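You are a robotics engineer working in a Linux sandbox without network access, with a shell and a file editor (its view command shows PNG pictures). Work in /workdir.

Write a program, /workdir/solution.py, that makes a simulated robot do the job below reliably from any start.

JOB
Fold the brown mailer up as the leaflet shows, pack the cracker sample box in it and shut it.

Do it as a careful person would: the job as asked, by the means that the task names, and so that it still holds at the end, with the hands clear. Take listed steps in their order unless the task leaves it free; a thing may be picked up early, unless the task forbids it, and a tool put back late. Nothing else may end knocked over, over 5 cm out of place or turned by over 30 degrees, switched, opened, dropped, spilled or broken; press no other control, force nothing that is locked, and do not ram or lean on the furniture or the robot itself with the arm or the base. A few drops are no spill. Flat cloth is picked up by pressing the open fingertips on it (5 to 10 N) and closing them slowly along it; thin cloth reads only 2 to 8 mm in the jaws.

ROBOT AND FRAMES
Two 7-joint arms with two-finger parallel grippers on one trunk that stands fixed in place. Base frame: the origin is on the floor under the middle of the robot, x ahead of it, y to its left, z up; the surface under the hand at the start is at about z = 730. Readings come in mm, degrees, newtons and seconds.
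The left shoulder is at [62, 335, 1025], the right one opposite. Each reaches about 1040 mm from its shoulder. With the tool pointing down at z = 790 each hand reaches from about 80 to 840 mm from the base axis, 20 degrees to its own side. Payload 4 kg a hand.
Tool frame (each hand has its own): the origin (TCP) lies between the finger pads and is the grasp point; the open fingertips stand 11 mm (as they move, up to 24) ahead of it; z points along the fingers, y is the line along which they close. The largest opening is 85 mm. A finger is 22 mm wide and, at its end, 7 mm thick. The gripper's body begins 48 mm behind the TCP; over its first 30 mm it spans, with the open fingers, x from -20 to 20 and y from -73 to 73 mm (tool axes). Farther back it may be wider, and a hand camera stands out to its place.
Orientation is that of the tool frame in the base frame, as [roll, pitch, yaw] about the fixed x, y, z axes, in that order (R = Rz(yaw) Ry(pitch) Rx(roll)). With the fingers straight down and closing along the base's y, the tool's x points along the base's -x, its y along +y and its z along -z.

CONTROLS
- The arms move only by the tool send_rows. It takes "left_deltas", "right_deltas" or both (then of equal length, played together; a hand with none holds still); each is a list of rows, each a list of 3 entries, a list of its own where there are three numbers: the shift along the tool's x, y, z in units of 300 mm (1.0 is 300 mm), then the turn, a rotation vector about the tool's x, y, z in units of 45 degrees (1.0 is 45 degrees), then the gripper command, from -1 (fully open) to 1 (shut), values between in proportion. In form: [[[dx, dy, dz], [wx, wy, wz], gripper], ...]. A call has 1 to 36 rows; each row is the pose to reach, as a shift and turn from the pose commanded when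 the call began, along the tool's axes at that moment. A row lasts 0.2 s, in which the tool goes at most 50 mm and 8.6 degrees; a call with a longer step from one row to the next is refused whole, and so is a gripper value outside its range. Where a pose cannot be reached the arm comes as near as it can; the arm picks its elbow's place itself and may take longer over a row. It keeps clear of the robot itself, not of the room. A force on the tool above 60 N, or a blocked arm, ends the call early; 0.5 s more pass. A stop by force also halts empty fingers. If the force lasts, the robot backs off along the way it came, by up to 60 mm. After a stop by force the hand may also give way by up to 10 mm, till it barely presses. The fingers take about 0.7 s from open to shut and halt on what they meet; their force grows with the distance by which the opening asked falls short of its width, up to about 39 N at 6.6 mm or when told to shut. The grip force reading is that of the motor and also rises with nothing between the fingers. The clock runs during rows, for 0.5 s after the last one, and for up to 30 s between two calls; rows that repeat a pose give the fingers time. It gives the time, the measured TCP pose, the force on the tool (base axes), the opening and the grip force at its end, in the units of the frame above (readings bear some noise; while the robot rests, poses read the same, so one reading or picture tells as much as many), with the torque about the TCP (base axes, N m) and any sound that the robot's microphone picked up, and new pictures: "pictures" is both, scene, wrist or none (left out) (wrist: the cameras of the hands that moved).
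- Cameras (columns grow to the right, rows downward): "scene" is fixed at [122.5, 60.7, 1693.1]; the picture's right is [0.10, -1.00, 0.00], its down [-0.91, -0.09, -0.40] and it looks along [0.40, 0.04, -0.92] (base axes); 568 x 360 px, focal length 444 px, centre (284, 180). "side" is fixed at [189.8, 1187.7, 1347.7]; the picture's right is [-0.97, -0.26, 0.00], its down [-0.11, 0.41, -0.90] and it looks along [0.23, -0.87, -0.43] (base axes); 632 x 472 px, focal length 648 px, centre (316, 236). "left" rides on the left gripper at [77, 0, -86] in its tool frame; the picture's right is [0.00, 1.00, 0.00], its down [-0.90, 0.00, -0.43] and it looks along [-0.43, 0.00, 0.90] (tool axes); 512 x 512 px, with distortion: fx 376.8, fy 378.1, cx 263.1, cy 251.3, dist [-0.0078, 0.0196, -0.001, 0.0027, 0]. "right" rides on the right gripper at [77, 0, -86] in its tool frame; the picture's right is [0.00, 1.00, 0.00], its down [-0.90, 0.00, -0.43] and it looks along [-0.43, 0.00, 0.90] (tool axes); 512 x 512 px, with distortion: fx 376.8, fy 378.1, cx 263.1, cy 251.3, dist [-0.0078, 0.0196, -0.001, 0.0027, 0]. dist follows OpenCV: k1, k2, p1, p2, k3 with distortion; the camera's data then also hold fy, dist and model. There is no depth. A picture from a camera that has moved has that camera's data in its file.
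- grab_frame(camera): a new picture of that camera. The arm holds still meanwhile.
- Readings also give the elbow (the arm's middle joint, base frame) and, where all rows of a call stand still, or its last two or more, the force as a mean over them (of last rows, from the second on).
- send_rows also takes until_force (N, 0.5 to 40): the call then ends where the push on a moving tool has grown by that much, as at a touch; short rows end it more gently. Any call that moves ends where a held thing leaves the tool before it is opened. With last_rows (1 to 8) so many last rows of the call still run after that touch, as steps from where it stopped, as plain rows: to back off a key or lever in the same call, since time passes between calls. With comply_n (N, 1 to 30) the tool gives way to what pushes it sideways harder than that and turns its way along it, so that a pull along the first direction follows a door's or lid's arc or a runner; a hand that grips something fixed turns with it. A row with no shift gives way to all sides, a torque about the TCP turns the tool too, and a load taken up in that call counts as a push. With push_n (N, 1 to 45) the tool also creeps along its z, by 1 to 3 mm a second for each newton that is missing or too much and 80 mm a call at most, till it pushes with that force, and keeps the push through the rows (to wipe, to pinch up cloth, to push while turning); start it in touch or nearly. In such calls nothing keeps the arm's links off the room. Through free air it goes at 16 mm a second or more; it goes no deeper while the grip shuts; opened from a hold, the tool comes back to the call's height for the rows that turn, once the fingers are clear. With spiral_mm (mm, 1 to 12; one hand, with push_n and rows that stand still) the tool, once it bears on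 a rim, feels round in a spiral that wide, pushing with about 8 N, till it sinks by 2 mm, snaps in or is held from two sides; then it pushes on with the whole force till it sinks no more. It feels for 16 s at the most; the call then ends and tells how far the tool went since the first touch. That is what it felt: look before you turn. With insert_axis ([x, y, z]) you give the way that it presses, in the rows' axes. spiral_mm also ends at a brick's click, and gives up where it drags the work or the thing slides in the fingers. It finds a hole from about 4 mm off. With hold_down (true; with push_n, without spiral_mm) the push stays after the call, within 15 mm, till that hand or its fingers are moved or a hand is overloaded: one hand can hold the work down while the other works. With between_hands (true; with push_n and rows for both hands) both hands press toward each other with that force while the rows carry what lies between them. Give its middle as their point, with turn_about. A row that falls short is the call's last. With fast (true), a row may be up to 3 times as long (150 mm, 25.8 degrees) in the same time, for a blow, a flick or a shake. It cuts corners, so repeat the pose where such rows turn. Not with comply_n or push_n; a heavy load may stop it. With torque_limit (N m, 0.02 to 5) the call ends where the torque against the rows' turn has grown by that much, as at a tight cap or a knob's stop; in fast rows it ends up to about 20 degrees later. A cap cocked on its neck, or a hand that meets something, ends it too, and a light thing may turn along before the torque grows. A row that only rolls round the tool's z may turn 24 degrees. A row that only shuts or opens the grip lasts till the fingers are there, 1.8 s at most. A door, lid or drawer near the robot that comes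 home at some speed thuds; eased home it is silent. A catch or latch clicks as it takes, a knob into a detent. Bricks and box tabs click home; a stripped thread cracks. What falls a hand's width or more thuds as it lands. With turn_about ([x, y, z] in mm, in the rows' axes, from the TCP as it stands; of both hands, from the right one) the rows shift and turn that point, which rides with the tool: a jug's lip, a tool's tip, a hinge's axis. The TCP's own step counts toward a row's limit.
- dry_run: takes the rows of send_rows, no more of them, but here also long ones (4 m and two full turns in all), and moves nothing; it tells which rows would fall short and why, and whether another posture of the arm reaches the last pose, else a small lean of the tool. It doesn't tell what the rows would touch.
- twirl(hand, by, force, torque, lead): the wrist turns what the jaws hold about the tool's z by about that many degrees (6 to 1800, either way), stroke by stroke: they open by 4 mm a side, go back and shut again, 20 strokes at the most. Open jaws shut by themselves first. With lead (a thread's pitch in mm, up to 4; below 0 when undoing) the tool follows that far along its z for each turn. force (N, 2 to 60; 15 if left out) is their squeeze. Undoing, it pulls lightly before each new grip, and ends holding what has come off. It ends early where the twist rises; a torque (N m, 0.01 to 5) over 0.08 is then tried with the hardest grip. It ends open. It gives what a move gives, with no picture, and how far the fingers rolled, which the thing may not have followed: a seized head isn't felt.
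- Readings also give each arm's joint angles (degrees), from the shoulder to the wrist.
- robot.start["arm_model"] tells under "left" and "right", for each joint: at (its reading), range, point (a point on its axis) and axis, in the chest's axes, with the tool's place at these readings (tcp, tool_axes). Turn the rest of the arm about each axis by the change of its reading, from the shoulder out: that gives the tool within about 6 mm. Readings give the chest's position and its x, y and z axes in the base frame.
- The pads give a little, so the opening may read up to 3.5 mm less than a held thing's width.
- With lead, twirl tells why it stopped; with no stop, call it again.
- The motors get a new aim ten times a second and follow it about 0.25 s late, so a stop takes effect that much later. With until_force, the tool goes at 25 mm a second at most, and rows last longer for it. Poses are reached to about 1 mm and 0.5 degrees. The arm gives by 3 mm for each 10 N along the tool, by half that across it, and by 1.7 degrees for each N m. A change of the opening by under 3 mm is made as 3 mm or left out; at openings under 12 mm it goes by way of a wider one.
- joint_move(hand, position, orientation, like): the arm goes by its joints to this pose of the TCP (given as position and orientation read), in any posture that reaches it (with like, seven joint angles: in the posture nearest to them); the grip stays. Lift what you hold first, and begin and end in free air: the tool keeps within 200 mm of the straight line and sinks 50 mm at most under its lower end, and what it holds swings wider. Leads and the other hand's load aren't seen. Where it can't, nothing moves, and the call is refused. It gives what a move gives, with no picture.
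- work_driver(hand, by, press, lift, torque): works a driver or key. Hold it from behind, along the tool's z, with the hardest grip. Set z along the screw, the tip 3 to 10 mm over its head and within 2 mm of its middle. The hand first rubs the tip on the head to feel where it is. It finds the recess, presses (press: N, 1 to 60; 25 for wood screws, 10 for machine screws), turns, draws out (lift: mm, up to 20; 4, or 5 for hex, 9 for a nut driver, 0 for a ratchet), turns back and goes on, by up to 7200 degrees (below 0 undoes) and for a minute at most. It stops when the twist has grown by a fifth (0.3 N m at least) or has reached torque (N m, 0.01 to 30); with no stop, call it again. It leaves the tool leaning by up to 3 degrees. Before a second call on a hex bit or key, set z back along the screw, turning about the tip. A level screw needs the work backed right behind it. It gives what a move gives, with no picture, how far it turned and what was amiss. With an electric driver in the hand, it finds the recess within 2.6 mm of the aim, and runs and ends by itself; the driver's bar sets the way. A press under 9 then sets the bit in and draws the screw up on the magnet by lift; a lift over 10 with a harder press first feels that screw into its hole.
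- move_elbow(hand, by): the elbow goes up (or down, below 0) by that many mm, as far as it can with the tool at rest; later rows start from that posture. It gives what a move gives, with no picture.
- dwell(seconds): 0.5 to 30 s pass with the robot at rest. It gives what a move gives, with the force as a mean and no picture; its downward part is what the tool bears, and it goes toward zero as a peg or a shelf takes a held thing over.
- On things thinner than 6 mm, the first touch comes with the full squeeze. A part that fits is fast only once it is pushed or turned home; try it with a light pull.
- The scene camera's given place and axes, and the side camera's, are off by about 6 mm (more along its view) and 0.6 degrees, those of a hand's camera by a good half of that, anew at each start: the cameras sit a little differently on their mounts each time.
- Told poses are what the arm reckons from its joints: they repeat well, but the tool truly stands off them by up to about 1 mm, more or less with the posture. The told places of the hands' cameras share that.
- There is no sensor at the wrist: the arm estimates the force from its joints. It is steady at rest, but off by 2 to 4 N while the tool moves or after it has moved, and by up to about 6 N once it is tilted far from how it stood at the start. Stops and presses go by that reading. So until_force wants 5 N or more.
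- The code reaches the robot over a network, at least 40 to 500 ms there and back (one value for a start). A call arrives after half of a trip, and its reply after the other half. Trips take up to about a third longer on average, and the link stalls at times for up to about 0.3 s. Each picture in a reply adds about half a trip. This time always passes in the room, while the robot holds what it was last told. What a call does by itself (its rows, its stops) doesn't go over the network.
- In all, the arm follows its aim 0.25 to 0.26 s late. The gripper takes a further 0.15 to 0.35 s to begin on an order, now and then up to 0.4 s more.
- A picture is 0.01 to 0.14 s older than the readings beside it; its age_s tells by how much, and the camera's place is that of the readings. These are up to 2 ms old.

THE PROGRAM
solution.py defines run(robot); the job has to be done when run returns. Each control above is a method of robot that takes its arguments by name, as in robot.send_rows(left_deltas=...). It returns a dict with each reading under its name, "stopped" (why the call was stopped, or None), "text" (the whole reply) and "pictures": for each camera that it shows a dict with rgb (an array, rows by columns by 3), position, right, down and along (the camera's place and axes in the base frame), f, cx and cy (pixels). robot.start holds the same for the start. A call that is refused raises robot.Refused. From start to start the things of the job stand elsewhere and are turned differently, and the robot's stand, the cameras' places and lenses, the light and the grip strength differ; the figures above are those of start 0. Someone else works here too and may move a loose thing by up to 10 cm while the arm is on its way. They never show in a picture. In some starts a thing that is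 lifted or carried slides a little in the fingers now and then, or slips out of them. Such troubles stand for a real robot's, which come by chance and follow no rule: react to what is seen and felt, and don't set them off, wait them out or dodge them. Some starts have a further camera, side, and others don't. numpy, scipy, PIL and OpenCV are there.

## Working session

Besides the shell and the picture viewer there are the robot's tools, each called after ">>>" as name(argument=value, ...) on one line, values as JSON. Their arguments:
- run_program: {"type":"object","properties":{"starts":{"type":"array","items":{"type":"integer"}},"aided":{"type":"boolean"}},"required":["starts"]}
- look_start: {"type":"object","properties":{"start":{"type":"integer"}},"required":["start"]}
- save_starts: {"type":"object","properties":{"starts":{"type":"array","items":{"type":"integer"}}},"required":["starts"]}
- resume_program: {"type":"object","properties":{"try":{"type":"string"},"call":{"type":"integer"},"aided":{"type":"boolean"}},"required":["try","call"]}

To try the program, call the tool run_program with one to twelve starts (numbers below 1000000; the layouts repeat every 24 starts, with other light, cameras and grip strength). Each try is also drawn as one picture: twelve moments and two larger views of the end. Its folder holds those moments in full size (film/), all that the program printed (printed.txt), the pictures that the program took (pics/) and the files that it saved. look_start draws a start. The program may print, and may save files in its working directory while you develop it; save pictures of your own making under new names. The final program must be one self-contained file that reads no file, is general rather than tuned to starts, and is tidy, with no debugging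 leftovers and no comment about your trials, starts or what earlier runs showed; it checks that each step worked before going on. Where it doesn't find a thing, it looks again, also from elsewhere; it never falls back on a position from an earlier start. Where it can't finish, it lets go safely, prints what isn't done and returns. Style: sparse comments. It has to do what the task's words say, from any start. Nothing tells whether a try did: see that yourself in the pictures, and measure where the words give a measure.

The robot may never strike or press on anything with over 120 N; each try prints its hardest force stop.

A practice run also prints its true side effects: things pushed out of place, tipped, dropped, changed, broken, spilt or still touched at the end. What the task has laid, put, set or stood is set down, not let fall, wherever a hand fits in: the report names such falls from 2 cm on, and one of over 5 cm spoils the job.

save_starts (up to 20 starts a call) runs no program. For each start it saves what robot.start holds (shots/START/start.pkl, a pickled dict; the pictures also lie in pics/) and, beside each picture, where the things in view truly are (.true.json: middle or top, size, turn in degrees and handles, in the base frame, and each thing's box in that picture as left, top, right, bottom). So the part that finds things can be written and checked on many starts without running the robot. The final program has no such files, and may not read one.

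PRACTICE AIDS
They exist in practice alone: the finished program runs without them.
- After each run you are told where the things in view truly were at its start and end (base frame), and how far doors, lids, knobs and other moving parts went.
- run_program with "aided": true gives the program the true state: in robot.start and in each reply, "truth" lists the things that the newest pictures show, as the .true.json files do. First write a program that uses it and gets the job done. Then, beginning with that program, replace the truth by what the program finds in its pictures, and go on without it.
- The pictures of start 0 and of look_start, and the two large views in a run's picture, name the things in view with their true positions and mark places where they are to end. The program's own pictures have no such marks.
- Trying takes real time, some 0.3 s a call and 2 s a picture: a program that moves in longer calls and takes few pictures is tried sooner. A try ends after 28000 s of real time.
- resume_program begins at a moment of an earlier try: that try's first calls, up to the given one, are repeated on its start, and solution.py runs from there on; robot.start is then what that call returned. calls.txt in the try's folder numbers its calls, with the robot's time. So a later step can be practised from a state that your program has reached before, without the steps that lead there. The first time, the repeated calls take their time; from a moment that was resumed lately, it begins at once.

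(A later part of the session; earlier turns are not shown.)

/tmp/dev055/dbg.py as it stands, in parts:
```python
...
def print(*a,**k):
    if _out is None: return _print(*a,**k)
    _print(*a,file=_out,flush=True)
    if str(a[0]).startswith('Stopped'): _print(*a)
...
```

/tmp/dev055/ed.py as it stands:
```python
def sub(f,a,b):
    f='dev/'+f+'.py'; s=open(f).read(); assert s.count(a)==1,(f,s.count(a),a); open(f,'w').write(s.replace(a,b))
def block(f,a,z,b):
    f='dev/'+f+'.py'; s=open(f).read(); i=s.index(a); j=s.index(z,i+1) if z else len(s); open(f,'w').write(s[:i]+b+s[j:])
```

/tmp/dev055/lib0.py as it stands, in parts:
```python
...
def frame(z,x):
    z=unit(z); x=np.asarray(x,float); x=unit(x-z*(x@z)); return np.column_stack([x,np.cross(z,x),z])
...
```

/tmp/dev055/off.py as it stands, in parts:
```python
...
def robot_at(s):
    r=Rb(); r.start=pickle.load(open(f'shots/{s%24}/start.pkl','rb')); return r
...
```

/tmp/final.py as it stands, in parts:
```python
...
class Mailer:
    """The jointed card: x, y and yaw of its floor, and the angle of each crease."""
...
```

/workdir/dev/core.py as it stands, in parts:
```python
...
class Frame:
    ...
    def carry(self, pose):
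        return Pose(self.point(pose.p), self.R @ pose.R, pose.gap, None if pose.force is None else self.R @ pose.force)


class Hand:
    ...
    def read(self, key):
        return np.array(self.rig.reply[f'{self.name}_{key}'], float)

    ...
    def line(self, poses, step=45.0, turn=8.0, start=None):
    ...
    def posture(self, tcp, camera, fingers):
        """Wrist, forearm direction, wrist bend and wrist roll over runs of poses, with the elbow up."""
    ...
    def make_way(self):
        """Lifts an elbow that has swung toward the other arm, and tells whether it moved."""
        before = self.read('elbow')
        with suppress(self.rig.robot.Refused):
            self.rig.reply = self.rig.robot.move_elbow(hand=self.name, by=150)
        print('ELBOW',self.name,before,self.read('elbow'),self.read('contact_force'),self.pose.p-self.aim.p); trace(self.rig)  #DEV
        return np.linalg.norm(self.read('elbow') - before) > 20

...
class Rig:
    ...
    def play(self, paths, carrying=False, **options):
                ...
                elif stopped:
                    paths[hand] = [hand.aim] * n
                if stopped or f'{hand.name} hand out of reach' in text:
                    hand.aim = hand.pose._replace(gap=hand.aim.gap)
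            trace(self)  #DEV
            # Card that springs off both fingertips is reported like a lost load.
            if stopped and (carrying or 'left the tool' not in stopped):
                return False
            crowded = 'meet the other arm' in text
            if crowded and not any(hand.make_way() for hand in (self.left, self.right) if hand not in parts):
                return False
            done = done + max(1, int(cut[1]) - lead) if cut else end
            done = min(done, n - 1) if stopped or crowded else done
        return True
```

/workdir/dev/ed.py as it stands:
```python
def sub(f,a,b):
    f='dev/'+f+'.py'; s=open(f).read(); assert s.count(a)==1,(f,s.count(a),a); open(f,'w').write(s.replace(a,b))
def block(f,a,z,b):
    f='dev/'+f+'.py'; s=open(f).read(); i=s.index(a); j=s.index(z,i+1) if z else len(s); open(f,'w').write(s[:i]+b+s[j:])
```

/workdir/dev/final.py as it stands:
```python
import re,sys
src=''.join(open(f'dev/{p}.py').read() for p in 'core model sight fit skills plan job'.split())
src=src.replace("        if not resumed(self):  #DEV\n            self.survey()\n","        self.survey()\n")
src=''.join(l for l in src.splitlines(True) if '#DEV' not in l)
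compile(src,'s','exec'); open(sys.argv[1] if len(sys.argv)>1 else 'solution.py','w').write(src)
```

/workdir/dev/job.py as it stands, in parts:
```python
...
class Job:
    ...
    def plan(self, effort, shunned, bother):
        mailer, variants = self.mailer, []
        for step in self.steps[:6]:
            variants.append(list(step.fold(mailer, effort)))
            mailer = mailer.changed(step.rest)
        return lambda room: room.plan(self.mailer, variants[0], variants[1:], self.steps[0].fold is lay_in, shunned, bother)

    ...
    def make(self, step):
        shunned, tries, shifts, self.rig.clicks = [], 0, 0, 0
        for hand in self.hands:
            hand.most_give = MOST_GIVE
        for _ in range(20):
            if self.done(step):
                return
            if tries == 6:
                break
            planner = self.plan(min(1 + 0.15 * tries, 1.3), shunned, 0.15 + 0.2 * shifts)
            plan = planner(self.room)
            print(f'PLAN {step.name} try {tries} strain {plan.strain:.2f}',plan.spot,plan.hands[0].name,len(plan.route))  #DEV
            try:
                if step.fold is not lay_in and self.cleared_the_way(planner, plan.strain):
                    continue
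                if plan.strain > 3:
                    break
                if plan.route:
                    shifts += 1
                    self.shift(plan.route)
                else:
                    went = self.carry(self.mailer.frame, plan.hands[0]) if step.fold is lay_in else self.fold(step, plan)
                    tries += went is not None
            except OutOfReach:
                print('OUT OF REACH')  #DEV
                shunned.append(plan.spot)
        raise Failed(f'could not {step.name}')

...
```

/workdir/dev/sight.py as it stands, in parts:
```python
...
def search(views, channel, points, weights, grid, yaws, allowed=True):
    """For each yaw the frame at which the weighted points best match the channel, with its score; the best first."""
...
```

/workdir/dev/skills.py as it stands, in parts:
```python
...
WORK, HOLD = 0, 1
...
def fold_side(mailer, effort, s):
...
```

```bash
cd /workdir && sed -E 's/row [0-9]+/row N/; s/short by.*//' runs/072_start1839/log.txt | uniq -c | tail -n +22 | cut -c3-170 | head -60
```

```text
    1   533s l -105 35 52 d1 g44.0/0 F -3 1 1 | lo=66 lt=6 li=96 | 1 1 1 
    1       J l [  0  52  12  90 -68  55  52] el [ 395  330 1279] wr [ 579  390 1032] r [ 45  66  44  68 -73  66 -74] el [ 335  -57 1189] wr [ 611  -63 1038]
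    1   534s l -87 35 48 d2 g44.4/2 F -2 3 2 | lfe=89 lo=82 | 1 1 1 
    1       J l [  0  49   4 103 -87  41  71] el [ 381  339 1296] wr [ 523  362 1016] r [ 45  66  44  68 -73  66 -74] el [ 335  -57 1189] wr [ 612  -63 1038]
    1   536s l -84 32 47 d2 g44.4/0 F -3 2 0 | lo=85 li=102 | 1 1 1 
    1       J l [  20   46   18  118 -132   37  105] el [ 349  230 1313] wr [ 446  282 1019] r [ 45  66  44  68 -73  66 -74] el [ 335  -57 1189] wr [ 612  -63 1038]
    1   537s l -83 32 46 d1 g39.6/1 F -2 3 2 | li=112 | 1 1 1 
    1       J l [  42   51   33  123 -160   38  121] el [ 306  110 1286] wr [ 403  211 1004] r [ 45  66  44  68 -73  66 -74] el [ 335  -57 1189] wr [ 612  -63 1038]
    1    >> left hand out of reach, approached as far as the arm can: row N (row 2: the arm would meet the other arm; 
    1 ELBOW right [ 335.8  -57.9 1189.1] [ 383.9 -159.8 1232. ] [-1.4 -0.4 31.2] [ 7.5  4.5 25.5]
    1    >> right hand out of reach, approached as far as the arm can: row N
    1   542s l -82 33 44 d2 g33.2/2 F -2 1 1 | lbe=90 lo=90 li=122 | 1 1 1 
    1       J l [  62   62   49  123 -172   35  120] el [ 238    0 1214] wr [376 155 978] r [ 28  60   5  67 -38  47 -89] el [ 385 -160 1232] wr [ 612  -63 1039]
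    1   543s l -87 33 37 d3 g23.2/1 F -2 2 3 | lt=10 li=139 | 1 1 1 
    1       J l [  63   65   51  124 -171   37  117] el [ 238  -10 1198] wr [375 159 970] r [ 28  60   5  67 -38  47 -89] el [ 385 -160 1232] wr [ 612  -63 1039]
    1   544s l -89 33 33 d7 g20.0/17 F 2 1 8 | lt=20 | 1 1 1 
    1       J l [  64   67   53  124 -169   39  113] el [ 236  -18 1181] wr [374 162 965] r [ 28  60   5  67 -38  47 -89] el [ 385 -160 1232] wr [ 612  -63 1039]
    1   546s l -91 33 31 d6 g16.4/20 F 2 1 7 | lt=33 li=132 | 1 1 1 
    1       J l [  64   68   54  124 -167   40  110] el [ 235  -23 1172] wr [374 165 962] r [ 28  60   5  67 -38  47 -89] el [ 385 -160 1232] wr [ 612  -63 1039]
    1   548s l -94 34 24 d10 g10.4/8 F -3 0 16 | lt=55 li=122 | 1 1 1 
    1       J l [  67   73   59  124 -163   40  101] el [ 222  -40 1140] wr [375 161 957] r [ 28  60   5  67 -38  47 -89] el [ 385 -160 1232] wr [ 611  -63 1039]
    1   550s l -94 34 23 d15 g9.2/15 F -4 0 24 | lt=59 li=120 | 1 1 1 
    1       J l [  67   73   59  123 -162   40  101] el [ 223  -40 1141] wr [377 161 958] r [ 28  60   5  67 -38  47 -89] el [ 385 -160 1232] wr [ 611  -63 1039]
    1   551s l -94 34 23 d17 g9.2/16 F -4 1 28 |  | 1 1 0 
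    1       J l [  67   73   59  124 -162   40  101] el [ 223  -40 1141] wr [376 162 957] r [ 28  60   5  67 -38  47 -89] el [ 385 -160 1232] wr [ 611  -63 1039]
    1   553s l -94 34 23 d20 g9.2/16 F -4 1 32 |  | 1 1 0 
    1       J l [  67   73   59  124 -162   40  101] el [ 223  -40 1141] wr [377 162 958] r [ 28  60   5  67 -38  47 -89] el [ 385 -160 1232] wr [ 611  -63 1039]
    1   554s l -94 34 22 d22 g9.2/16 F -4 1 36 | lt=64 li=115 | 1 1 0 
    1       J l [  67   73   59  123 -162   40  101] el [ 224  -40 1142] wr [377 161 957] r [ 28  60   5  67 -38  47 -89] el [ 385 -160 1232] wr [ 611  -63 1039]
    1    >> heard: click, click
    1   556s l -94 34 20 d23 g9.7/17 F -3 2 38 | lt=80 li=100 | 1 1 0 
    1       J l [  67   73   58  123 -162   39  101] el [ 224  -39 1140] wr [378 161 956] r [ 28  60   5  67 -38  47 -89] el [ 385 -160 1232] wr [ 611  -63 1039]
    1   557s l -94 34 21 d4 g9.2/4 F -4 3 -4 |  | 1 1 0 
    1       J l [  67   72   59  123 -161   40  100] el [ 225  -39 1143] wr [379 163 958] r [ 28  60   5  67 -38  47 -89] el [ 384 -161 1232] wr [ 612  -63 1039]
    1   559s l -94 33 21 d4 g30.0/0 F -1 2 1 |  | 1 1 0 
    1       J l [  67   72   59  123 -161   40  100] el [ 224  -38 1143] wr [379 163 958] r [ 28  60   5  67 -38  47 -89] el [ 385 -161 1231] wr [ 612  -63 1039]
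    1   560s l -91 34 90 d2 g30.0/0 F -1 1 0 |  | 1 1 0 
    1       J l [  68   61   62  125 -153   35  102] el [ 206  -12 1219] wr [ 378  163 1024] r [ 28  60   5  67 -38  47 -89] el [ 385 -161 1231] wr [ 612  -63 1039]
    1    >> stopped in row N (right hand): the held thing left the tool; the commanded pose is now the measured one
    1   563s r 2 0 79 d0 g29.5/0 F 0 0 0 |  | 2 1 1 
    1       J l [  68   61   62  125 -153   35  102] el [ 203  -14 1218] wr [ 376  162 1024] r [ 29  54   7  66 -36  54 -93] el [ 362 -169 1270] wr [ 612  -63 1110]
    1 UNWIND left [ -31   20  -43   89 -175  -58   82]
    1     to [ 33  18  47  91 -31  65 -66]
    1 MEASURE 579s [607.9  77.5 -88.6] 0.87 err 1.6 1.1 0.6 lo=90 li=100(94)
    1   crackers [ 498.  -213.3 -119. ] 0.41 err [-2.7 -4.  -3. ] 0
    1 CHECKPOINT 7 579.0 [array([ 33,  18,  47,  91, -31,  65, -66]), array([ 32,  19,  18,  85, -15,  58, -98])]
    1 Traceback (most recent call last):
    1   File "solution.py", line 1529, in run
    1     job.work()
    1     ~~~~~~~~^^
    1   File "solution.py", line 1520, in work
    1     checkpoint(self)  #DEV
    1     ~~~~~~~~~~^^^^^^
    1   File "solution.py", line 316, in checkpoint
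    1     if STOP and 12-len(job.steps)>=STOP: raise Failed('dev stop')
    1                                          ^^^^^^^^^^^^^^^^^^^^^^^^
    1 <run_path>.Failed: dev stop
    1 
    1 Stopped: dev stop. Not done: pack the cracker box, bend the right wing in, bend the left wing in, bend the tuck flap in, shut the lid.
    1 CPU 3.413329559 197 MB
```

```bash
cd /workdir && python3 - <<'E'
exec(open('dev/ed.py').read())
block('core',"            crowded = 'meet the other arm' in text",None,'''            crowded = 'meet the other arm' in text
            freed = crowded and any(hand.make_way() for hand in (self.left, self.right) if hand not in parts)
            done = done + max(1, int(cut[1]) - lead) if cut else end
            done = min(done, n - 1) if stopped or freed else done
        return not crowded
''')
sub('job','''                    tries += went is not None
''','''                    tries += went is not None
                    if went is not None and tries == 3:
                        shunned.append(plan.spot)
''')
E
tail -c 300 dev/core_067.bak | cat -A | tail -3
cat > solution.py <<'E'
def run(robot):
    print(robot.start['text'][:900])
    print({t['name'][13:]:t['now'] for t in robot.start.get('truth') or [] if 'now' in t and 'left' in t['name']})
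E
```

```text
            done = done + max(1, int(cut[1]) - lead) if cut else end$
            done = min(done, n - 1) if stopped else done$
        return True$
```

>>> resume_program(try="068_start1839", call=283, aided=true)

```text
start 1839: the program ran to its end; ended at 483 s after 0 calls; force stops 0; side effects: mailer is still touched; mailer left side is still touched; mailer left roll is still touched; mailer left inner is still touched; picture: runs/073_start1839/film.png
truly, at the start (base frame, mm): brown mailer middle [547.0, 81.0, 731.0], turned -85.0 degrees; cracker sample box middle [507.0, -204.0, 744.0], turned -116.0 degrees; brown mailer inside top [551.0, 82.0, 733.0], turned -85.0 degrees; brown mailer left wall top middle [532.0, 235.0, 731.0], turned to 0.0 degrees (shut 90.0, open 0.0); brown mailer left inner wall middle [529.0, 265.0, 731.0], turned to 0.0 degrees (shut 90.0, open 0.0); brown mailer left outer wall middle [535.0, 206.0, 731.0], turned to 0.0 degrees (shut 90.0, open 0.0); brown mailer left front ear middle [449.0, 195.0, 731.0], turned to -0.0 degrees (shut 90.0, open 0.0); brown mailer left back ear middle [622.0, 211.0, 731.0], turned to 0.0 degrees (shut 90.0, open 0.0); brown mailer front wall middle [460.0, 73.0, 731.0], turned to 0.0 degrees (shut 90.0, open 0.0); brown mailer back wall middle [635.0, 90.0, 731.0], turned to -0.0 degrees (shut 90.0, open 0.0); brown mailer left lid wing middle [712.0, 204.0, 731.0], turned to 0.0 degrees (shut 90.0, open 0.0); brown mailer right inner wall middle [565.0, -102.0, 731.0], turned to 0.0 degrees (shut 90.0, open 0.0); brown mailer right wall top middle [562.0, -73.0, 731.0], turned to 0.0 degrees (shut 90.0, open 0.0); brown mailer lid middle [721.0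, 98.0, 731.0], turned to -0.0 degrees (shut 90.0, open 0.0); brown mailer right front ear middle [472.0, -48.0, 731.0], turned to -0.0 degrees (shut 90.0, open 0.0); brown mailer right outer wall middle [559.0, -43.0, 731.0], turned to 0.0 degrees (shut 90.0, open 0.0)
truly, at the end (base frame, mm): brown mailer middle [612.0, 78.0, 731.0], turned -91.0 degrees; cracker sample box middle [507.0, -204.0, 744.0], turned -116.0 degrees; brown mailer inside top [616.0, 78.0, 733.0], turned -91.0 degrees; brown mailer left inner wall middle [613.0, 162.0, 780.0], turned to 117.9 degrees (shut 90.0, open 0.0); brown mailer left wall top middle [613.0, 185.0, 787.0], turned to 4.6 degrees (shut 90.0, open 0.0); brown mailer left outer wall middle [613.0, 181.0, 758.0], turned to 80.4 degrees (shut 90.0, open 0.0); brown mailer left back ear middle [647.0, 165.0, 756.0], turned to 106.1 degrees (shut 90.0, open 0.0); brown mailer left front ear middle [578.0, 174.0, 757.0], turned to 88.9 degrees (shut 90.0, open 0.0); brown mailer front wall middle [550.0, 79.0, 758.0], turned to 89.9 degrees (shut 90.0, open 0.0); brown mailer back wall middle [672.0, 77.0, 758.0], turned to 91.6 degrees (shut 90.0, open 0.0); brown mailer right inner wall middle [611.0, -14.0, 760.0], turned to 100.0 degrees (shut 90.0, open 0.0); brown mailer left lid wing middle [702.0, 183.0, 839.0], turned to 0.0 degrees (shut 90.0, open 0.0); brown mailer right outer wall middle [611.0, -21.0, 758.0], turned to 89.6 degrees (shut 90.0, open 0.0); brown mailer right wall top middle [611.0, -17.0, 785.0], turned to 79.1 degrees (shut 90.0, open 0.0); brown mailer right front ear middle [576.0, -17.0, 757.0], turned to 89.5 degrees (shut 90.0, open 0.0); brown mailer right back ear middle [644.0, -18.0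, 756.0], turned to 89.6 degrees (shut 90.0, open 0.0)
truly, parts that move: brown mailer left wall top turns from 90 (shut) to 0 (open) degrees: 0 at the start, 0 to 13.9 on the way, 4.6 at the end; brown mailer left inner wall turns from 90 (shut) to 0 (open) degrees: 0 at the start, 0 to 117.9 on the way, 117.9 at the end; brown mailer left outer wall turns from 90 (shut) to 0 (open) degrees: 0 at the start, 0 to 80.4 on the way, 80.4 at the end; brown mailer left front ear turns from 90 (shut) to 0 (open) degrees: -0 at the start, -72.1 to 150.5 on the way, 88.9 at the end; brown mailer left back ear turns from 90 (shut) to 0 (open) degrees: 0 at the start, -43.5 to 143.7 on the way, 106.1 at the end; brown mailer front wall turns from 90 (shut) to 0 (open) degrees: 0 at the start, 0 to 159 on the way, 89.9 at the end; brown mailer back wall turns from 90 (shut) to 0 (open) degrees: -0 at the start, -0 to 150.7 on the way, 91.6 at the end; brown mailer left lid wing turns from 90 (shut) to 0 (open) degrees: 0 at the start, 0 to 0 on the way, 0 at the end
time: 483.3
left_position: [624.5, 165.9, 793.6]
left_orientation: [176.6, -54.7, 1.3]
left_contact_force: [-14.1, -0.7, 52.4]
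left_mean force: [-14.27, -0.02, 53.12]
left_moment: [-1.33, -0.03, -0.43]
left_grip_width: 43.5
left_gripper_force: 28.9
left_joint angles: [12.1, 54.1, -18.3, 124.5, -29.5, -58.3, 15.0]
left_elbow: [392.9, 263.9, 1273.1]
right_position: [610.6, 72.8, 758.1]
right_orientation: [179.6, 24.5, -90.6]
right_contact_force: [-2.1, -5.4, 34.1]
right_mean force: [-2.27, -5.43, 33.99]
right_moment: [-0.26, 0.3, -0.11]
right_grip_width: 32.1
right_gripper_force: 5.9
right_joint angles: [46.2, 67.2, 45.4, 67.6, -74.2, 66.6, -77.7]
right_elbow: [335.1, -54.1, 1183.9]
left joints allow a turn about the tool's z of: [130.0, -290.0]
chest position: [-2.1, -0.6, 1024.8]
chest axes: [[1.0, 0.0, 0.0022], [0.0, 1.0, 0.0005], [-0.0022, -0.0005, 1.0]]
{'left inner wall': 117.9, 'left wall top': 4.6, 'left outer wall': 80.3, 'left back ear': 106.1, 'left front ear': 88.9, 'left lid wing': 0.0}
```

```bash
cd /workdir && cat > dev/t25.py <<'E'
exec(open('dev/off.py').read())
rows=[]
for f in sorted(glob.glob('runs/0[56]*/log.txt')):
    if f<'runs/052': continue
    st=int(f.split('start')[1].split('/')[0]); txt=open(f).read()
    rig=Rig(robot_at(st))
    for m in re.finditer(r'PLAN roll the (left|right) wall[^\n]*try (\d) strain (\S+) \[([^\]]*)\] (\w+) 0\n(.*?)(?=\nPLAN|\nCHECKPOINT|\Z)',txt,re.S):
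        if 'DISTURBED' in m[6] or m[2]!='0' or 'injection: ' in txt and m[1]=='left': continue
        s=1 if m[1]=='right' else -1; spot=np.array(m[4].split(),float); hand=getattr(rig,m[5])
        M=Mailer(dict(x=spot[0],y=spot[1],yaw=spot[2],front=84,back=82))
        mv=next(fold_side(M,1,s)); poses=[M.frame.carry(p) for x in mv if x.role==WORK for p in x.poses]; poses=hand.line(poses,turn=2,start=poses[0])
        R=np.array([p.R for p in poses]); bend=hand.posture(np.array([p.p for p in poses]),R[...,0],R[...,2])[2]
        L=[l for l in m[6].split('\n') if re.match(r'  \d+s '+m[5][0],l)]
        dev=max([int(re.search(r' d(\d+)',l)[1]) for l in L[4:] if 39<float(re.search(r' g([\d.]+)',l)[1])<53],default=-1)
        rows.append((bend.min(),m[1][0],spot.round(),dev,m[6].count('click'),'UNWIND '+m[5] in m[6],'meet the other arm' in ''.join(l for l in m[6].split('\n') if '>>' in l),f[5:-8]))
rows.sort(key=lambda r:r[0])
for a,b in((0,5),(5,10),(10,15),(15,20),(20,25),(25,30),(30,40),(40,99)):
    r=[x for x in rows if a<=x[0]<b]; print(a,b,'n',len(r),'L',sum(x[1]=='l' for x in r),'noclick',sum(x[4]==0 for x in r),'unwind',sum(x[5] for x in r),'other',sum(x[6] for x in r),'dev',sorted((x[3] for x in r),reverse=True)[:8],{(x[1],*map(int,x[2]/[30,30,10]+np.sign(x[2])/2)) for x in r}.__len__())
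for x in rows:
    if x[4]==0 or x[6] or x[3]>7: print(f'{x[0]:.0f}',*x[1:])
E
python3 dev/t25.py
```

```text
0 5 n 3 L 0 noclick 0 unwind 2 other 0 dev [7, 6, 3] 3
5 10 n 13 L 0 noclick 1 unwind 10 other 0 dev [14, 13, 12, 9, 9, 9, 9, 7] 8
10 15 n 24 L 6 noclick 1 unwind 19 other 0 dev [14, 9, 9, 7, 7, 6, 6, 6] 13
15 20 n 20 L 5 noclick 0 unwind 19 other 0 dev [9, 8, 8, 6, 6, 5, 5, 4] 12
20 25 n 13 L 4 noclick 0 unwind 12 other 0 dev [21, 13, 8, 7, 6, 5, 4, 4] 11
25 30 n 72 L 34 noclick 0 unwind 68 other 3 dev [21, 14, 13, 9, 8, 6, 6, 6] 19
30 40 n 23 L 17 noclick 0 unwind 21 other 0 dev [11, 7, 6, 2, 2, 2, 2, 2] 15
40 99 n 0 L 0 noclick 0 unwind 0 other 0 dev [] 0
6 r [ 670.  209. -110.] 9 2 False False 052_start0
8 r [ 670.  180. -110.] 9 2 True False 055_start339
8 r [647. 148. -89.] -1 0 False False 059_start718
9 r [640. 153. -90.] 9 2 False False 055_start310
9 r [640. 149. -90.] 12 2 True False 058_start718
9 r [637. 150. -90.] 13 2 True False 055_start285
9 r [638. 150. -90.] 9 2 True False 058_start741
10 r [610. 179. -89.] 14 2 True False 056_start538
10 r [ 640.  150. -100.] 9 2 False False 058_start807
12 r [ 699.   31. -100.] -1 0 False False 062_start1356
13 r [608. 148. -90.] 14 2 False False 069_start1839
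13 r [ 638.  149. -110.] 9 2 True False 056_start432
16 r [580. 151. -90.] 8 2 True False 059_start457
17 r [639.  59. -90.] 8 2 True False 061_start1149
18 r [608.  90. -90.] 9 1 True False 063_start1293
23 r [580.  61. -90.] 8 2 True False 061_start1079
24 r [ 580.   60. -100.] 13 2 True False 053_start4
24 r [ 550.  -60. -110.] 21 2 True False 052_start5
27 r [ 580.   29. -100.] 8 1 True False 063_start1426
28 r [ 610.  -60. -100.] 9 1 True False 062_start1340
28 l [609.  90. -90.] 14 2 True False 069_start1839
28 r [ 610.  -30. -110.] 21 2 True False 053_start5
29 r [ 610.  -29. -110.] 13 2 True False 056_start509
29 l [609.  92. -90.] 1 2 True True 055_start339
29 l [610. 119. -90.] 1 2 True True 058_start827
29 l [610. 120. -90.] 1 2 True True 053_start14
30 r [490.  60. -70.] 11 1 True False 056_start366
```

```bash
cd /workdir && python3 dev/final.py && diff dev/final_067.py solution.py; cp solution.py dev/final_074.py; grep -c 'DEV\|pickle\|open(' solution.py; python3 -m pyflakes solution.py 2>&1 | head; for s in 1889 1914 1939 1964 1989 2014 2039 2055 2064 2078 2091 2099; do ls -d runs/*_start$s 2>/dev/null; echo -n "$((s%24)) "; done
```

```text
224a225,231
>     def make_way(self):
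>         """Lifts an elbow that has swung toward the other arm, and tells whether it moved."""
>         before = self.read('elbow')
>         with suppress(self.rig.robot.Refused):
>             self.rig.reply = self.rig.robot.move_elbow(hand=self.name, by=150)
>         return np.linalg.norm(self.read('elbow') - before) > 20
> 
265a273,274
>             crowded = 'meet the other arm' in text
>             freed = crowded and any(hand.make_way() for hand in (self.left, self.right) if hand not in parts)
267,268c276,277
<             done = min(done, n - 1) if stopped else done
<         return True
---
>             done = min(done, n - 1) if stopped or freed else done
>         return not crowded
1425a1435,1436
>                     if went is not None and tries == 3:
>                         shunned.append(plan.spot)
0
python3.13: No module named pyflakes
17 18 19 20 21 22 23 15 0 14 3 11 
```

>>> run_program(starts=[1889,1914,1939,1964,1989,2014,2039,2055,2064,2078,2091,2099])

```text
start 1889: the program ran to its end; ended at 840 s after 432 calls; force stops 0; side effects: none; picture: runs/074_start1889/film.png
truly, at the start (base frame, mm): brown mailer middle [370.0, 137.0, 731.0], turned -132.0 degrees; cracker sample box middle [349.0, -134.0, 744.0], turned 156.0 degrees; brown mailer inside top [373.0, 135.0, 733.0], turned -132.0 degrees; brown mailer left inner wall middle [494.0, 273.0, 731.0], turned to 0.0 degrees (shut 90.0, open 0.0); brown mailer left wall top middle [474.0, 252.0, 731.0], turned to 0.0 degrees (shut 90.0, open 0.0); brown mailer left outer wall middle [454.0, 230.0, 731.0], turned to 0.0 degrees (shut 90.0, open 0.0); brown mailer left front ear middle [388.0, 286.0, 731.0], turned to -0.0 degrees (shut 90.0, open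 0.0); brown mailer left back ear middle [516.0, 169.0, 731.0], turned to 0.0 degrees (shut 90.0, open 0.0); brown mailer tuck flap middle [560.0, -36.0, 731.0], turned to -0.0 degrees (shut 90.0, open 0.0); brown mailer right lid wing middle [429.0, -60.0, 731.0], turned to 0.0 degrees (shut 90.0, open 0.0); mailer leaflet middle [805.0, 163.0, 863.0], turned -99.0 degrees; brown mailer lid middle [499.0, 20.0, 731.0], turned to -0.0 degrees (shut 90.0, open 0.0); brown mailer left lid wing middle [572.0, 97.0, 731.0], turned to 0.0 degrees (shut 90.0, open 0.0); brown mailer right back ear middle [352.0, -11.0, 731.0], turned to 0.0 degrees (shut 90.0, open 0.0); brown mailer front wall middle [305.0, 196.0, 731.0], turned to 0.0 degrees (shut 90.0, open 0.0); brown mailer back wall middle [435.0, 78.0, 731.0], turned to -0.0 degrees (shut 90.0, open 0.0)
truly, at the end (base frame, mm): brown mailer middle [490.0, 61.0, 731.0], turned 129.0 degrees; cracker sample box middle [483.0, 76.0, 747.0], turned -50.0 degrees; brown mailer inside top [487.0, 58.0, 733.0], turned 129.0 degrees; brown mailer right wall top middle [430.0, 135.0, 785.0], turned to 78.8 degrees (shut 90.0, open 0.0); brown mailer right front ear middle [457.0, 157.0, 757.0], turned to 89.5 degrees (shut 90.0, open 0.0); brown mailer right lid wing middle [437.0, 127.0, 763.0], turned to 96.0 degrees (shut 90.0, open 0.0); brown mailer right inner wall middle [432.0, 132.0, 760.0], turned to 100.3 degrees (shut 90.0, open 0.0); brown mailer right outer wall middle [428.0, 137.0, 758.0], turned to 89.6 degrees (shut 90.0, open 0.0); brown mailer left wall top middle [551.0, -13.0, 785.0], turned to 78.5 degrees (shut 90.0, open 0.0); brown mailer lid middle [490.0, 61.0, 782.0], turned to 90.8 degrees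 (shut 90.0, open 0.0); brown mailer right back ear middle [404.0, 113.0, 756.0], turned to 89.6 degrees (shut 90.0, open 0.0); brown mailer left back ear middle [525.0, -34.0, 756.0], turned to 89.6 degrees (shut 90.0, open 0.0); brown mailer front wall middle [538.0, 100.0, 758.0], turned to 89.0 degrees (shut 90.0, open 0.0); brown mailer tuck flap middle [536.0, 98.0, 757.0], turned to 88.8 degrees (shut 90.0, open 0.0); brown mailer left lid wing middle [546.0, -5.0, 763.0], turned to 92.7 degrees (shut 90.0, open 0.0); brown mailer left inner wall middle [548.0, -10.0, 760.0], turned to 100.6 degrees (shut 90.0, open 0.0)
truly, parts that move: brown mailer left inner wall turns from 90 (shut) to 0 (open) degrees: 0 at the start, 0 to 140.5 on the way, 100.6 at the end; brown mailer left wall top turns from 90 (shut) to 0 (open) degrees: 0 at the start, 0 to 80.4 on the way, 78.5 at the end; brown mailer left outer wall turns from 90 (shut) to 0 (open) degrees: 0 at the start, 0 to 90.6 on the way, 89.6 at the end; brown mailer left front ear turns from 90 (shut) to 0 (open) degrees: -0 at the start, -70.1 to 151.8 on the way, 89.5 at the end; brown mailer left back ear turns from 90 (shut) to 0 (open) degrees: 0 at the start, -57.3 to 145.5 on the way, 89.6 at the end; brown mailer tuck flap turns from 90 (shut) to 0 (open) degrees: -0 at the start, -8.7 to 143.7 on the way, 88.8 at the end; brown mailer right lid wing turns from 90 (shut) to 0 (open) degrees: 0 at the start, 0 to 167.5 on the way, 96 at the end; brown mailer lid turns from 90 (shut) to 0 (open) degrees: -0 at the start, -63.7 to 90.8 on the way, 90.8 at the end
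The cracker box is packed and the mailer is shut.

start 1914: the program ran to its end; ended at 841 s after 451 calls; force stops 0; side effects: none; picture: runs/074_start1914/film.png
truly, at the start (base frame, mm): brown mailer middle [573.0, 89.0, 731.0], turned -156.0 degrees; cracker sample box middle [411.0, -115.0, 744.0], turned -116.0 degrees; brown mailer inside top [575.0, 85.0, 733.0], turned -156.0 degrees; brown mailer front wall middle [537.0, 169.0, 731.0], turned to 0.0 degrees (shut 90.0, open 0.0); brown mailer right front ear middle [426.0, 119.0, 731.0], turned to -0.0 degrees (shut 90.0, open 0.0); brown mailer left front ear middle [649.0, 218.0, 731.0], turned to -0.0 degrees (shut 90.0, open 0.0); brown mailer right outer wall middle [459.0, 38.0, 731.0], turned to 0.0 degrees (shut 90.0, open 0.0); brown mailer right wall top middle [432.0, 26.0, 731.0], turned to 0.0 degrees (shut 90.0, open 0.0); brown mailer left outer wall middle [687.0, 140.0, 731.0], turned to 0.0 degrees (shut 90.0, open 0.0); brown mailer right inner wall middle [405.0, 14.0, 731.0], turned to 0.0 degrees (shut 90.0, open 0.0); brown mailer left wall top middle [714.0, 152.0, 731.0], turned to 0.0 degrees (shut 90.0, open 0.0); brown mailer back wall middle [609.0, 9.0, 731.0], turned to -0.0 degrees (shut 90.0, open 0.0); brown mailer left inner wall middle [741.0, 164.0, 731.0], turned to 0.0 degrees (shut 90.0, open 0.0); brown mailer right lid wing middle [548.0, -115.0, 731.0], turned to 0.0 degrees (shut 90.0, open 0.0); brown mailer right back ear middle [497.0, -40.0, 731.0], turned to 0.0 degrees (shut 90.0, open 0.0); brown mailer left back ear middle [720.0, 60.0, 731.0], turned to 0.0 degrees (shut 90.0, open 0.0)
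truly, at the end (base frame, mm): brown mailer middle [491.0, -60.0, 731.0], turned 49.0 degrees; cracker sample box middle [481.0, -74.0, 747.0], turned 47.0 degrees; brown mailer inside top [488.0, -57.0, 733.0], turned 49.0 degrees; brown mailer left wall top middle [429.0, -132.0, 785.0], turned to 78.4 degrees (shut 90.0, open 0.0); brown mailer left front ear middle [455.0, -155.0, 757.0], turned to 89.5 degrees (shut 90.0, open 0.0); brown mailer left lid wing middle [436.0, -126.0, 763.0], turned to 93.1 degrees (shut 90.0, open 0.0); brown mailer left inner wall middle [431.0, -129.0, 760.0], turned to 100.7 degrees (shut 90.0, open 0.0); brown mailer left outer wall middle [427.0, -135.0, 758.0], turned to 89.6 degrees (shut 90.0, open 0.0); brown mailer right wall top middle [553.0, 12.0, 785.0], turned to 78.3 degrees (shut 90.0, open 0.0); brown mailer lid middle [491.0, -60.0, 782.0], turned to 90.8 degrees (shut 90.0, open 0.0); brown mailer left back ear middle [403.0, -110.0, 756.0], turned to 89.6 degrees (shut 90.0, open 0.0); brown mailer right back ear middle [527.0, 34.0, 756.0], turned to 89.6 degrees (shut 90.0, open 0.0); brown mailer front wall middle [538.0, -100.0, 758.0], turned to 89.0 degrees (shut 90.0, open 0.0); brown mailer tuck flap middle [536.0, -98.0, 757.0], turned to 88.8 degrees (shut 90.0, open 0.0); brown mailer right lid wing middle [548.0, 5.0, 763.0], turned to 93.2 degrees (shut 90.0, open 0.0); brown mailer back wall middle [445.0, -20.0, 758.0], turned to 91.4 degrees (shut 90.0, open 0.0)
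truly, parts that move: brown mailer front wall turns from 90 (shut) to 0 (open) degrees: 0 at the start, 0 to 153.2 on the way, 89 at the end; brown mailer right front ear turns from 90 (shut) to 0 (open) degrees: -0 at the start, -53.4 to 149.3 on the way, 89.5 at the end; brown mailer left front ear turns from 90 (shut) to 0 (open) degrees: -0 at the start, -53.4 to 150 on the way, 89.5 at the end; brown mailer right outer wall turns from 90 (shut) to 0 (open) degrees: 0 at the start, 0 to 90.6 on the way, 89.6 at the end; brown mailer right wall top turns from 90 (shut) to 0 (open) degrees: 0 at the start, 0 to 80.3 on the way, 78.3 at the end; brown mailer left outer wall turns from 90 (shut) to 0 (open) degrees: 0 at the start, 0 to 90.6 on the way, 89.6 at the end; brown mailer right inner wall turns from 90 (shut) to 0 (open) degrees: 0 at the start, 0 to 135.9 on the way, 100.7 at the end; brown mailer left wall top turns from 90 (shut) to 0 (open) degrees: 0 at the start, 0 to 80.3 on the way, 78.4 at the end
The cracker box is packed and the mailer is shut.

start 1939: the program ran to its end; ended at 1103 s after 524 calls; force stops 0; side effects: none; picture: runs/074_start1939/film.png
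truly, at the start (base frame, mm): brown mailer middle [582.0, 226.0, 731.0], turned -148.0 degrees; cracker sample box middle [448.0, -77.0, 744.0], turned -21.0 degrees; brown mailer inside top [585.0, 223.0, 733.0], turned -148.0 degrees; brown mailer right lid wing middle [587.0, 20.0, 731.0], turned to 0.0 degrees (shut 90.0, open 0.0); brown mailer right back ear middle [525.0, 88.0, 731.0], turned to 0.0 degrees (shut 90.0, open 0.0); brown mailer right inner wall middle [427.0, 128.0, 731.0], turned to 0.0 degrees (shut 90.0, open 0.0); brown mailer right wall top middle [451.0, 143.0, 731.0], turned to 0.0 degrees (shut 90.0, open 0.0); brown mailer right outer wall middle [477.0, 159.0, 731.0], turned to 0.0 degrees (shut 90.0, open 0.0); brown mailer lid middle [675.0, 78.0, 731.0], turned to -0.0 degrees (shut 90.0, open 0.0); brown mailer back wall middle [629.0, 151.0, 731.0], turned to -0.0 degrees (shut 90.0, open 0.0); brown mailer tuck flap middle [720.0, 8.0, 731.0], turned to -0.0 degrees (shut 90.0, open 0.0); brown mailer right front ear middle [433.0, 234.0, 731.0], turned to -0.0 degrees (shut 90.0, open 0.0); brown mailer front wall middle [536.0, 300.0, 731.0], turned to 0.0 degrees (shut 90.0, open 0.0); brown mailer left front ear middle [639.0, 364.0, 731.0], turned to -0.0 degrees (shut 90.0, open 0.0); mailer leaflet middle [846.0, -104.0, 863.0], turned -138.0 degrees; brown mailer left lid wing middle [766.0, 133.0, 731.0], turned to 0.0 degrees (shut 90.0, open 0.0)
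truly, at the end (base frame, mm): brown mailer middle [489.0, 63.0, 731.0], turned 130.0 degrees; cracker sample box middle [500.0, 52.0, 747.0], turned 128.0 degrees; brown mailer inside top [486.0, 61.0, 733.0], turned 130.0 degrees; brown mailer right wall top middle [428.0, 136.0, 785.0], turned to 78.5 degrees (shut 90.0, open 0.0); brown mailer right front ear middle [455.0, 158.0, 757.0], turned to 89.5 degrees (shut 90.0, open 0.0); brown mailer right lid wing middle [435.0, 129.0, 763.0], turned to 95.3 degrees (shut 90.0, open 0.0); brown mailer right inner wall middle [430.0, 133.0, 760.0], turned to 100.6 degrees (shut 90.0, open 0.0); brown mailer right outer wall middle [426.0, 139.0, 758.0], turned to 89.6 degrees (shut 90.0, open 0.0); brown mailer left wall top middle [550.0, -10.0, 785.0], turned to 78.6 degrees (shut 90.0, open 0.0); brown mailer lid middle [489.0, 63.0, 782.0], turned to 90.9 degrees (shut 90.0, open 0.0); brown mailer right back ear middle [402.0, 115.0, 756.0], turned to 89.6 degrees (shut 90.0, open 0.0); brown mailer left back ear middle [524.0, -32.0, 756.0], turned to 89.6 degrees (shut 90.0, open 0.0); brown mailer front wall middle [536.0, 103.0, 758.0], turned to 89.1 degrees (shut 90.0, open 0.0); brown mailer tuck flap middle [534.0, 101.0, 757.0], turned to 88.6 degrees (shut 90.0, open 0.0); brown mailer left lid wing middle [545.0, -3.0, 763.0], turned to 90.1 degrees (shut 90.0, open 0.0); brown mailer left inner wall middle [547.0, -7.0, 760.0], turned to 100.5 degrees (shut 90.0, open 0.0)
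truly, parts that move: brown mailer right lid wing turns from 90 (shut) to 0 (open) degrees: 0 at the start, -0.5 to 165.7 on the way, 95.3 at the end; brown mailer right back ear turns from 90 (shut) to 0 (open) degrees: 0 at the start, -45.8 to 144.7 on the way, 89.6 at the end; brown mailer right inner wall turns from 90 (shut) to 0 (open) degrees: 0 at the start, 0 to 130.1 on the way, 100.6 at the end; brown mailer right wall top turns from 90 (shut) to 0 (open) degrees: 0 at the start, 0 to 80.3 on the way, 78.5 at the end; brown mailer right outer wall turns from 90 (shut) to 0 (open) degrees: 0 at the start, 0 to 90.6 on the way, 89.6 at the end; brown mailer lid turns from 90 (shut) to 0 (open) degrees: -0 at the start, -60 to 90.9 on the way, 90.9 at the end; brown mailer back wall turns from 90 (shut) to 0 (open) degrees: -0 at the start, -0 to 151.4 on the way, 91.3 at the end; brown mailer tuck flap turns from 90 (shut) to 0 (open) degrees: -0 at the start, -7.6 to 142.5 on the way, 88.6 at the end
The cracker box is packed and the mailer is shut.

start 1964: the program ran to its end; ended at 973 s after 471 calls; force stops 0; side effects: none; picture: runs/074_start1964/film.png
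truly, at the start (base frame, mm): brown mailer middle [634.0, -165.0, 731.0], turned -66.0 degrees; cracker sample box middle [387.0, -286.0, 744.0], turned -164.0 degrees; brown mailer inside top [638.0, -164.0, 733.0], turned -66.0 degrees; brown mailer left inner wall middle [559.0, 3.0, 731.0], turned to 0.0 degrees (shut 90.0, open 0.0); brown mailer left front ear middle [505.0, -89.0, 731.0], turned to -0.0 degrees (shut 90.0, open 0.0); brown mailer left wall top middle [571.0, -24.0, 731.0], turned to 0.0 degrees (shut 90.0, open 0.0); brown mailer left outer wall middle [583.0, -51.0, 731.0], turned to 0.0 degrees (shut 90.0, open 0.0); brown mailer left back ear middle [664.0, -19.0, 731.0], turned to 0.0 degrees (shut 90.0, open 0.0); brown mailer front wall middle [554.0, -201.0, 731.0], turned to 0.0 degrees (shut 90.0, open 0.0); brown mailer right front ear middle [604.0, -312.0, 731.0], turned to -0.0 degrees (shut 90.0, open 0.0); brown mailer left lid wing middle [752.0, 3.0, 731.0], turned to 0.0 degrees (shut 90.0, open 0.0); brown mailer back wall middle [715.0, -130.0, 731.0], turned to -0.0 degrees (shut 90.0, open 0.0); mailer leaflet middle [799.0, -446.0, 863.0], turned -149.0 degrees; brown mailer right inner wall middle [708.0, -334.0, 731.0], turned to 0.0 degrees (shut 90.0, open 0.0); brown mailer right wall top middle [697.0, -307.0, 731.0], turned to 0.0 degrees (shut 90.0, open 0.0); brown mailer right outer wall middle [685.0, -280.0, 731.0], turned to 0.0 degrees (shut 90.0, open 0.0)
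truly, at the end (base frame, mm): brown mailer middle [522.0, -152.0, 731.0], turned 40.0 degrees; cracker sample box middle [512.0, -162.0, 747.0], turned 40.0 degrees; brown mailer inside top [519.0, -149.0, 733.0], turned 40.0 degrees; brown mailer left wall top middle [449.0, -214.0, 785.0], turned to 79.1 degrees (shut 90.0, open 0.0); brown mailer left front ear middle [472.0, -240.0, 757.0], turned to 89.5 degrees (shut 90.0, open 0.0); brown mailer left lid wing middle [457.0, -208.0, 763.0], turned to 93.6 degrees (shut 90.0, open 0.0); brown mailer left inner wall middle [452.0, -211.0, 760.0], turned to 99.9 degrees (shut 90.0, open 0.0); brown mailer left outer wall middle [447.0, -216.0, 758.0], turned to 89.6 degrees (shut 90.0, open 0.0); brown mailer lid middle [521.0, -152.0, 782.0], turned to 90.8 degrees (shut 90.0, open 0.0); brown mailer left back ear middle [427.0, -188.0, 756.0], turned to 89.6 degrees (shut 90.0, open 0.0); brown mailer front wall middle [562.0, -199.0, 758.0], turned to 89.1 degrees (shut 90.0, open 0.0); brown mailer right wall top middle [594.0, -90.0, 785.0], turned to 84.6 degrees (shut 90.0, open 0.0); brown mailer tuck flap middle [560.0, -197.0, 757.0], turned to 88.7 degrees (shut 90.0, open 0.0); brown mailer right back ear middle [572.0, -64.0, 756.0], turned to 89.6 degrees (shut 90.0, open 0.0); brown mailer back wall middle [482.0, -105.0, 758.0], turned to 91.4 degrees (shut 90.0, open 0.0); brown mailer right lid wing middle [587.0, -97.0, 763.0], turned to 93.5 degrees (shut 90.0, open 0.0)
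truly, parts that move: brown mailer left inner wall turns from 90 (shut) to 0 (open) degrees: 0 at the start, 0 to 140.5 on the way, 99.9 at the end; brown mailer left front ear turns from 90 (shut) to 0 (open) degrees: -0 at the start, -57.7 to 150.8 on the way, 89.5 at the end; brown mailer left wall top turns from 90 (shut) to 0 (open) degrees: 0 at the start, 0 to 80.8 on the way, 79.1 at the end; brown mailer left outer wall turns from 90 (shut) to 0 (open) degrees: 0 at the start, 0 to 90.6 on the way, 89.6 at the end; brown mailer left back ear turns from 90 (shut) to 0 (open) degrees: 0 at the start, -46.5 to 145 on the way, 89.6 at the end; brown mailer front wall turns from 90 (shut) to 0 (open) degrees: 0 at the start, 0 to 154.6 on the way, 89.1 at the end; brown mailer right front ear turns from 90 (shut) to 0 (open) degrees: -0 at the start, -57.7 to 152.7 on the way, 89.5 at the end; brown mailer left lid wing turns from 90 (shut) to 0 (open) degrees: 0 at the start, 0 to 161.7 on the way, 93.6 at the end
The cracker box is packed and the mailer is shut.

start 1989: the program ran to its end; ended at 1217 s after 538 calls; force stops 0; side effects: none; picture: runs/074_start1989/film.png
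truly, at the start (base frame, mm): brown mailer middle [619.0, 154.0, 731.0], turned -115.0 degrees; cracker sample box middle [584.0, -157.0, 744.0], turned 109.0 degrees; brown mailer inside top [623.0, 152.0, 733.0], turned -115.0 degrees; brown mailer left front ear middle [592.0, 301.0, 731.0], turned to -0.0 degrees (shut 90.0, open 0.0); brown mailer right inner wall middle [542.0, -13.0, 731.0], turned to 0.0 degrees (shut 90.0, open 0.0); brown mailer front wall middle [540.0, 191.0, 731.0], turned to 0.0 degrees (shut 90.0, open 0.0); brown mailer right wall top middle [555.0, 13.0, 731.0], turned to 0.0 degrees (shut 90.0, open 0.0); brown mailer left outer wall middle [672.0, 268.0, 731.0], turned to 0.0 degrees (shut 90.0, open 0.0); brown mailer left wall top middle [684.0, 295.0, 731.0], turned to 0.0 degrees (shut 90.0, open 0.0); brown mailer left inner wall middle [696.0, 321.0, 731.0], turned to 0.0 degrees (shut 90.0, open 0.0); brown mailer right outer wall middle [567.0, 41.0, 731.0], turned to 0.0 degrees (shut 90.0, open 0.0); brown mailer right back ear middle [647.0, 7.0, 731.0], turned to 0.0 degrees (shut 90.0, open 0.0); brown mailer right front ear middle [490.0, 79.0, 731.0], turned to -0.0 degrees (shut 90.0, open 0.0); brown mailer right lid wing middle [735.0, -16.0, 731.0], turned to 0.0 degrees (shut 90.0, open 0.0); brown mailer left back ear middle [749.0, 229.0, 731.0], turned to 0.0 degrees (shut 90.0, open 0.0); mailer leaflet middle [869.0, -247.0, 863.0], turned -129.0 degrees
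truly, at the end (base frame, mm): brown mailer middle [491.0, -64.0, 731.0], turned 50.0 degrees; cracker sample box middle [501.0, -52.0, 747.0], turned -128.0 degrees; brown mailer inside top [488.0, -61.0, 733.0], turned 50.0 degrees; brown mailer left wall top middle [430.0, -137.0, 785.0], turned to 78.5 degrees (shut 90.0, open 0.0); brown mailer left front ear middle [457.0, -159.0, 757.0], turned to 89.5 degrees (shut 90.0, open 0.0); brown mailer left lid wing middle [437.0, -130.0, 763.0], turned to 95.4 degrees (shut 90.0, open 0.0); brown mailer left inner wall middle [432.0, -134.0, 760.0], turned to 100.5 degrees (shut 90.0, open 0.0); brown mailer left outer wall middle [428.0, -140.0, 758.0], turned to 89.6 degrees (shut 90.0, open 0.0); brown mailer right wall top middle [552.0, 9.0, 785.0], turned to 80.1 degrees (shut 90.0, open 0.0); brown mailer lid middle [491.0, -64.0, 782.0], turned to 90.8 degrees (shut 90.0, open 0.0); brown mailer left back ear middle [404.0, -115.0, 756.0], turned to 89.6 degrees (shut 90.0, open 0.0); brown mailer right back ear middle [526.0, 31.0, 756.0], turned to 89.6 degrees (shut 90.0, open 0.0); brown mailer front wall middle [538.0, -103.0, 758.0], turned to 89.0 degrees (shut 90.0, open 0.0); brown mailer tuck flap middle [536.0, -101.0, 757.0], turned to 88.8 degrees (shut 90.0, open 0.0); brown mailer right lid wing middle [547.0, 2.0, 763.0], turned to 92.8 degrees (shut 90.0, open 0.0); brown mailer right inner wall middle [549.0, 7.0, 760.0], turned to 99.0 degrees (shut 90.0, open 0.0)
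truly, parts that move: brown mailer left front ear turns from 90 (shut) to 0 (open) degrees: -0 at the start, -45.6 to 152.1 on the way, 89.5 at the end; brown mailer right inner wall turns from 90 (shut) to 0 (open) degrees: 0 at the start, 0 to 134.3 on the way, 99 at the end; brown mailer front wall turns from 90 (shut) to 0 (open) degrees: 0 at the start, 0 to 151.1 on the way, 89 at the end; brown mailer right wall top turns from 90 (shut) to 0 (open) degrees: 0 at the start, 0 to 82 on the way, 80.1 at the end; brown mailer left outer wall turns from 90 (shut) to 0 (open) degrees: 0 at the start, 0 to 90.6 on the way, 89.6 at the end; brown mailer left wall top turns from 90 (shut) to 0 (open) degrees: 0 at the start, 0 to 80.3 on the way, 78.5 at the end; brown mailer left inner wall turns from 90 (shut) to 0 (open) degrees: 0 at the start, 0 to 133.8 on the way, 100.5 at the end; brown mailer right outer wall turns from 90 (shut) to 0 (open) degrees: 0 at the start, 0 to 90.5 on the way, 89.6 at the end
The cracker box is packed and the mailer is shut.

start 2014: the program ran to its end; ended at 897 s after 426 calls; force stops 0; side effects: none; picture: runs/074_start2014/film.png
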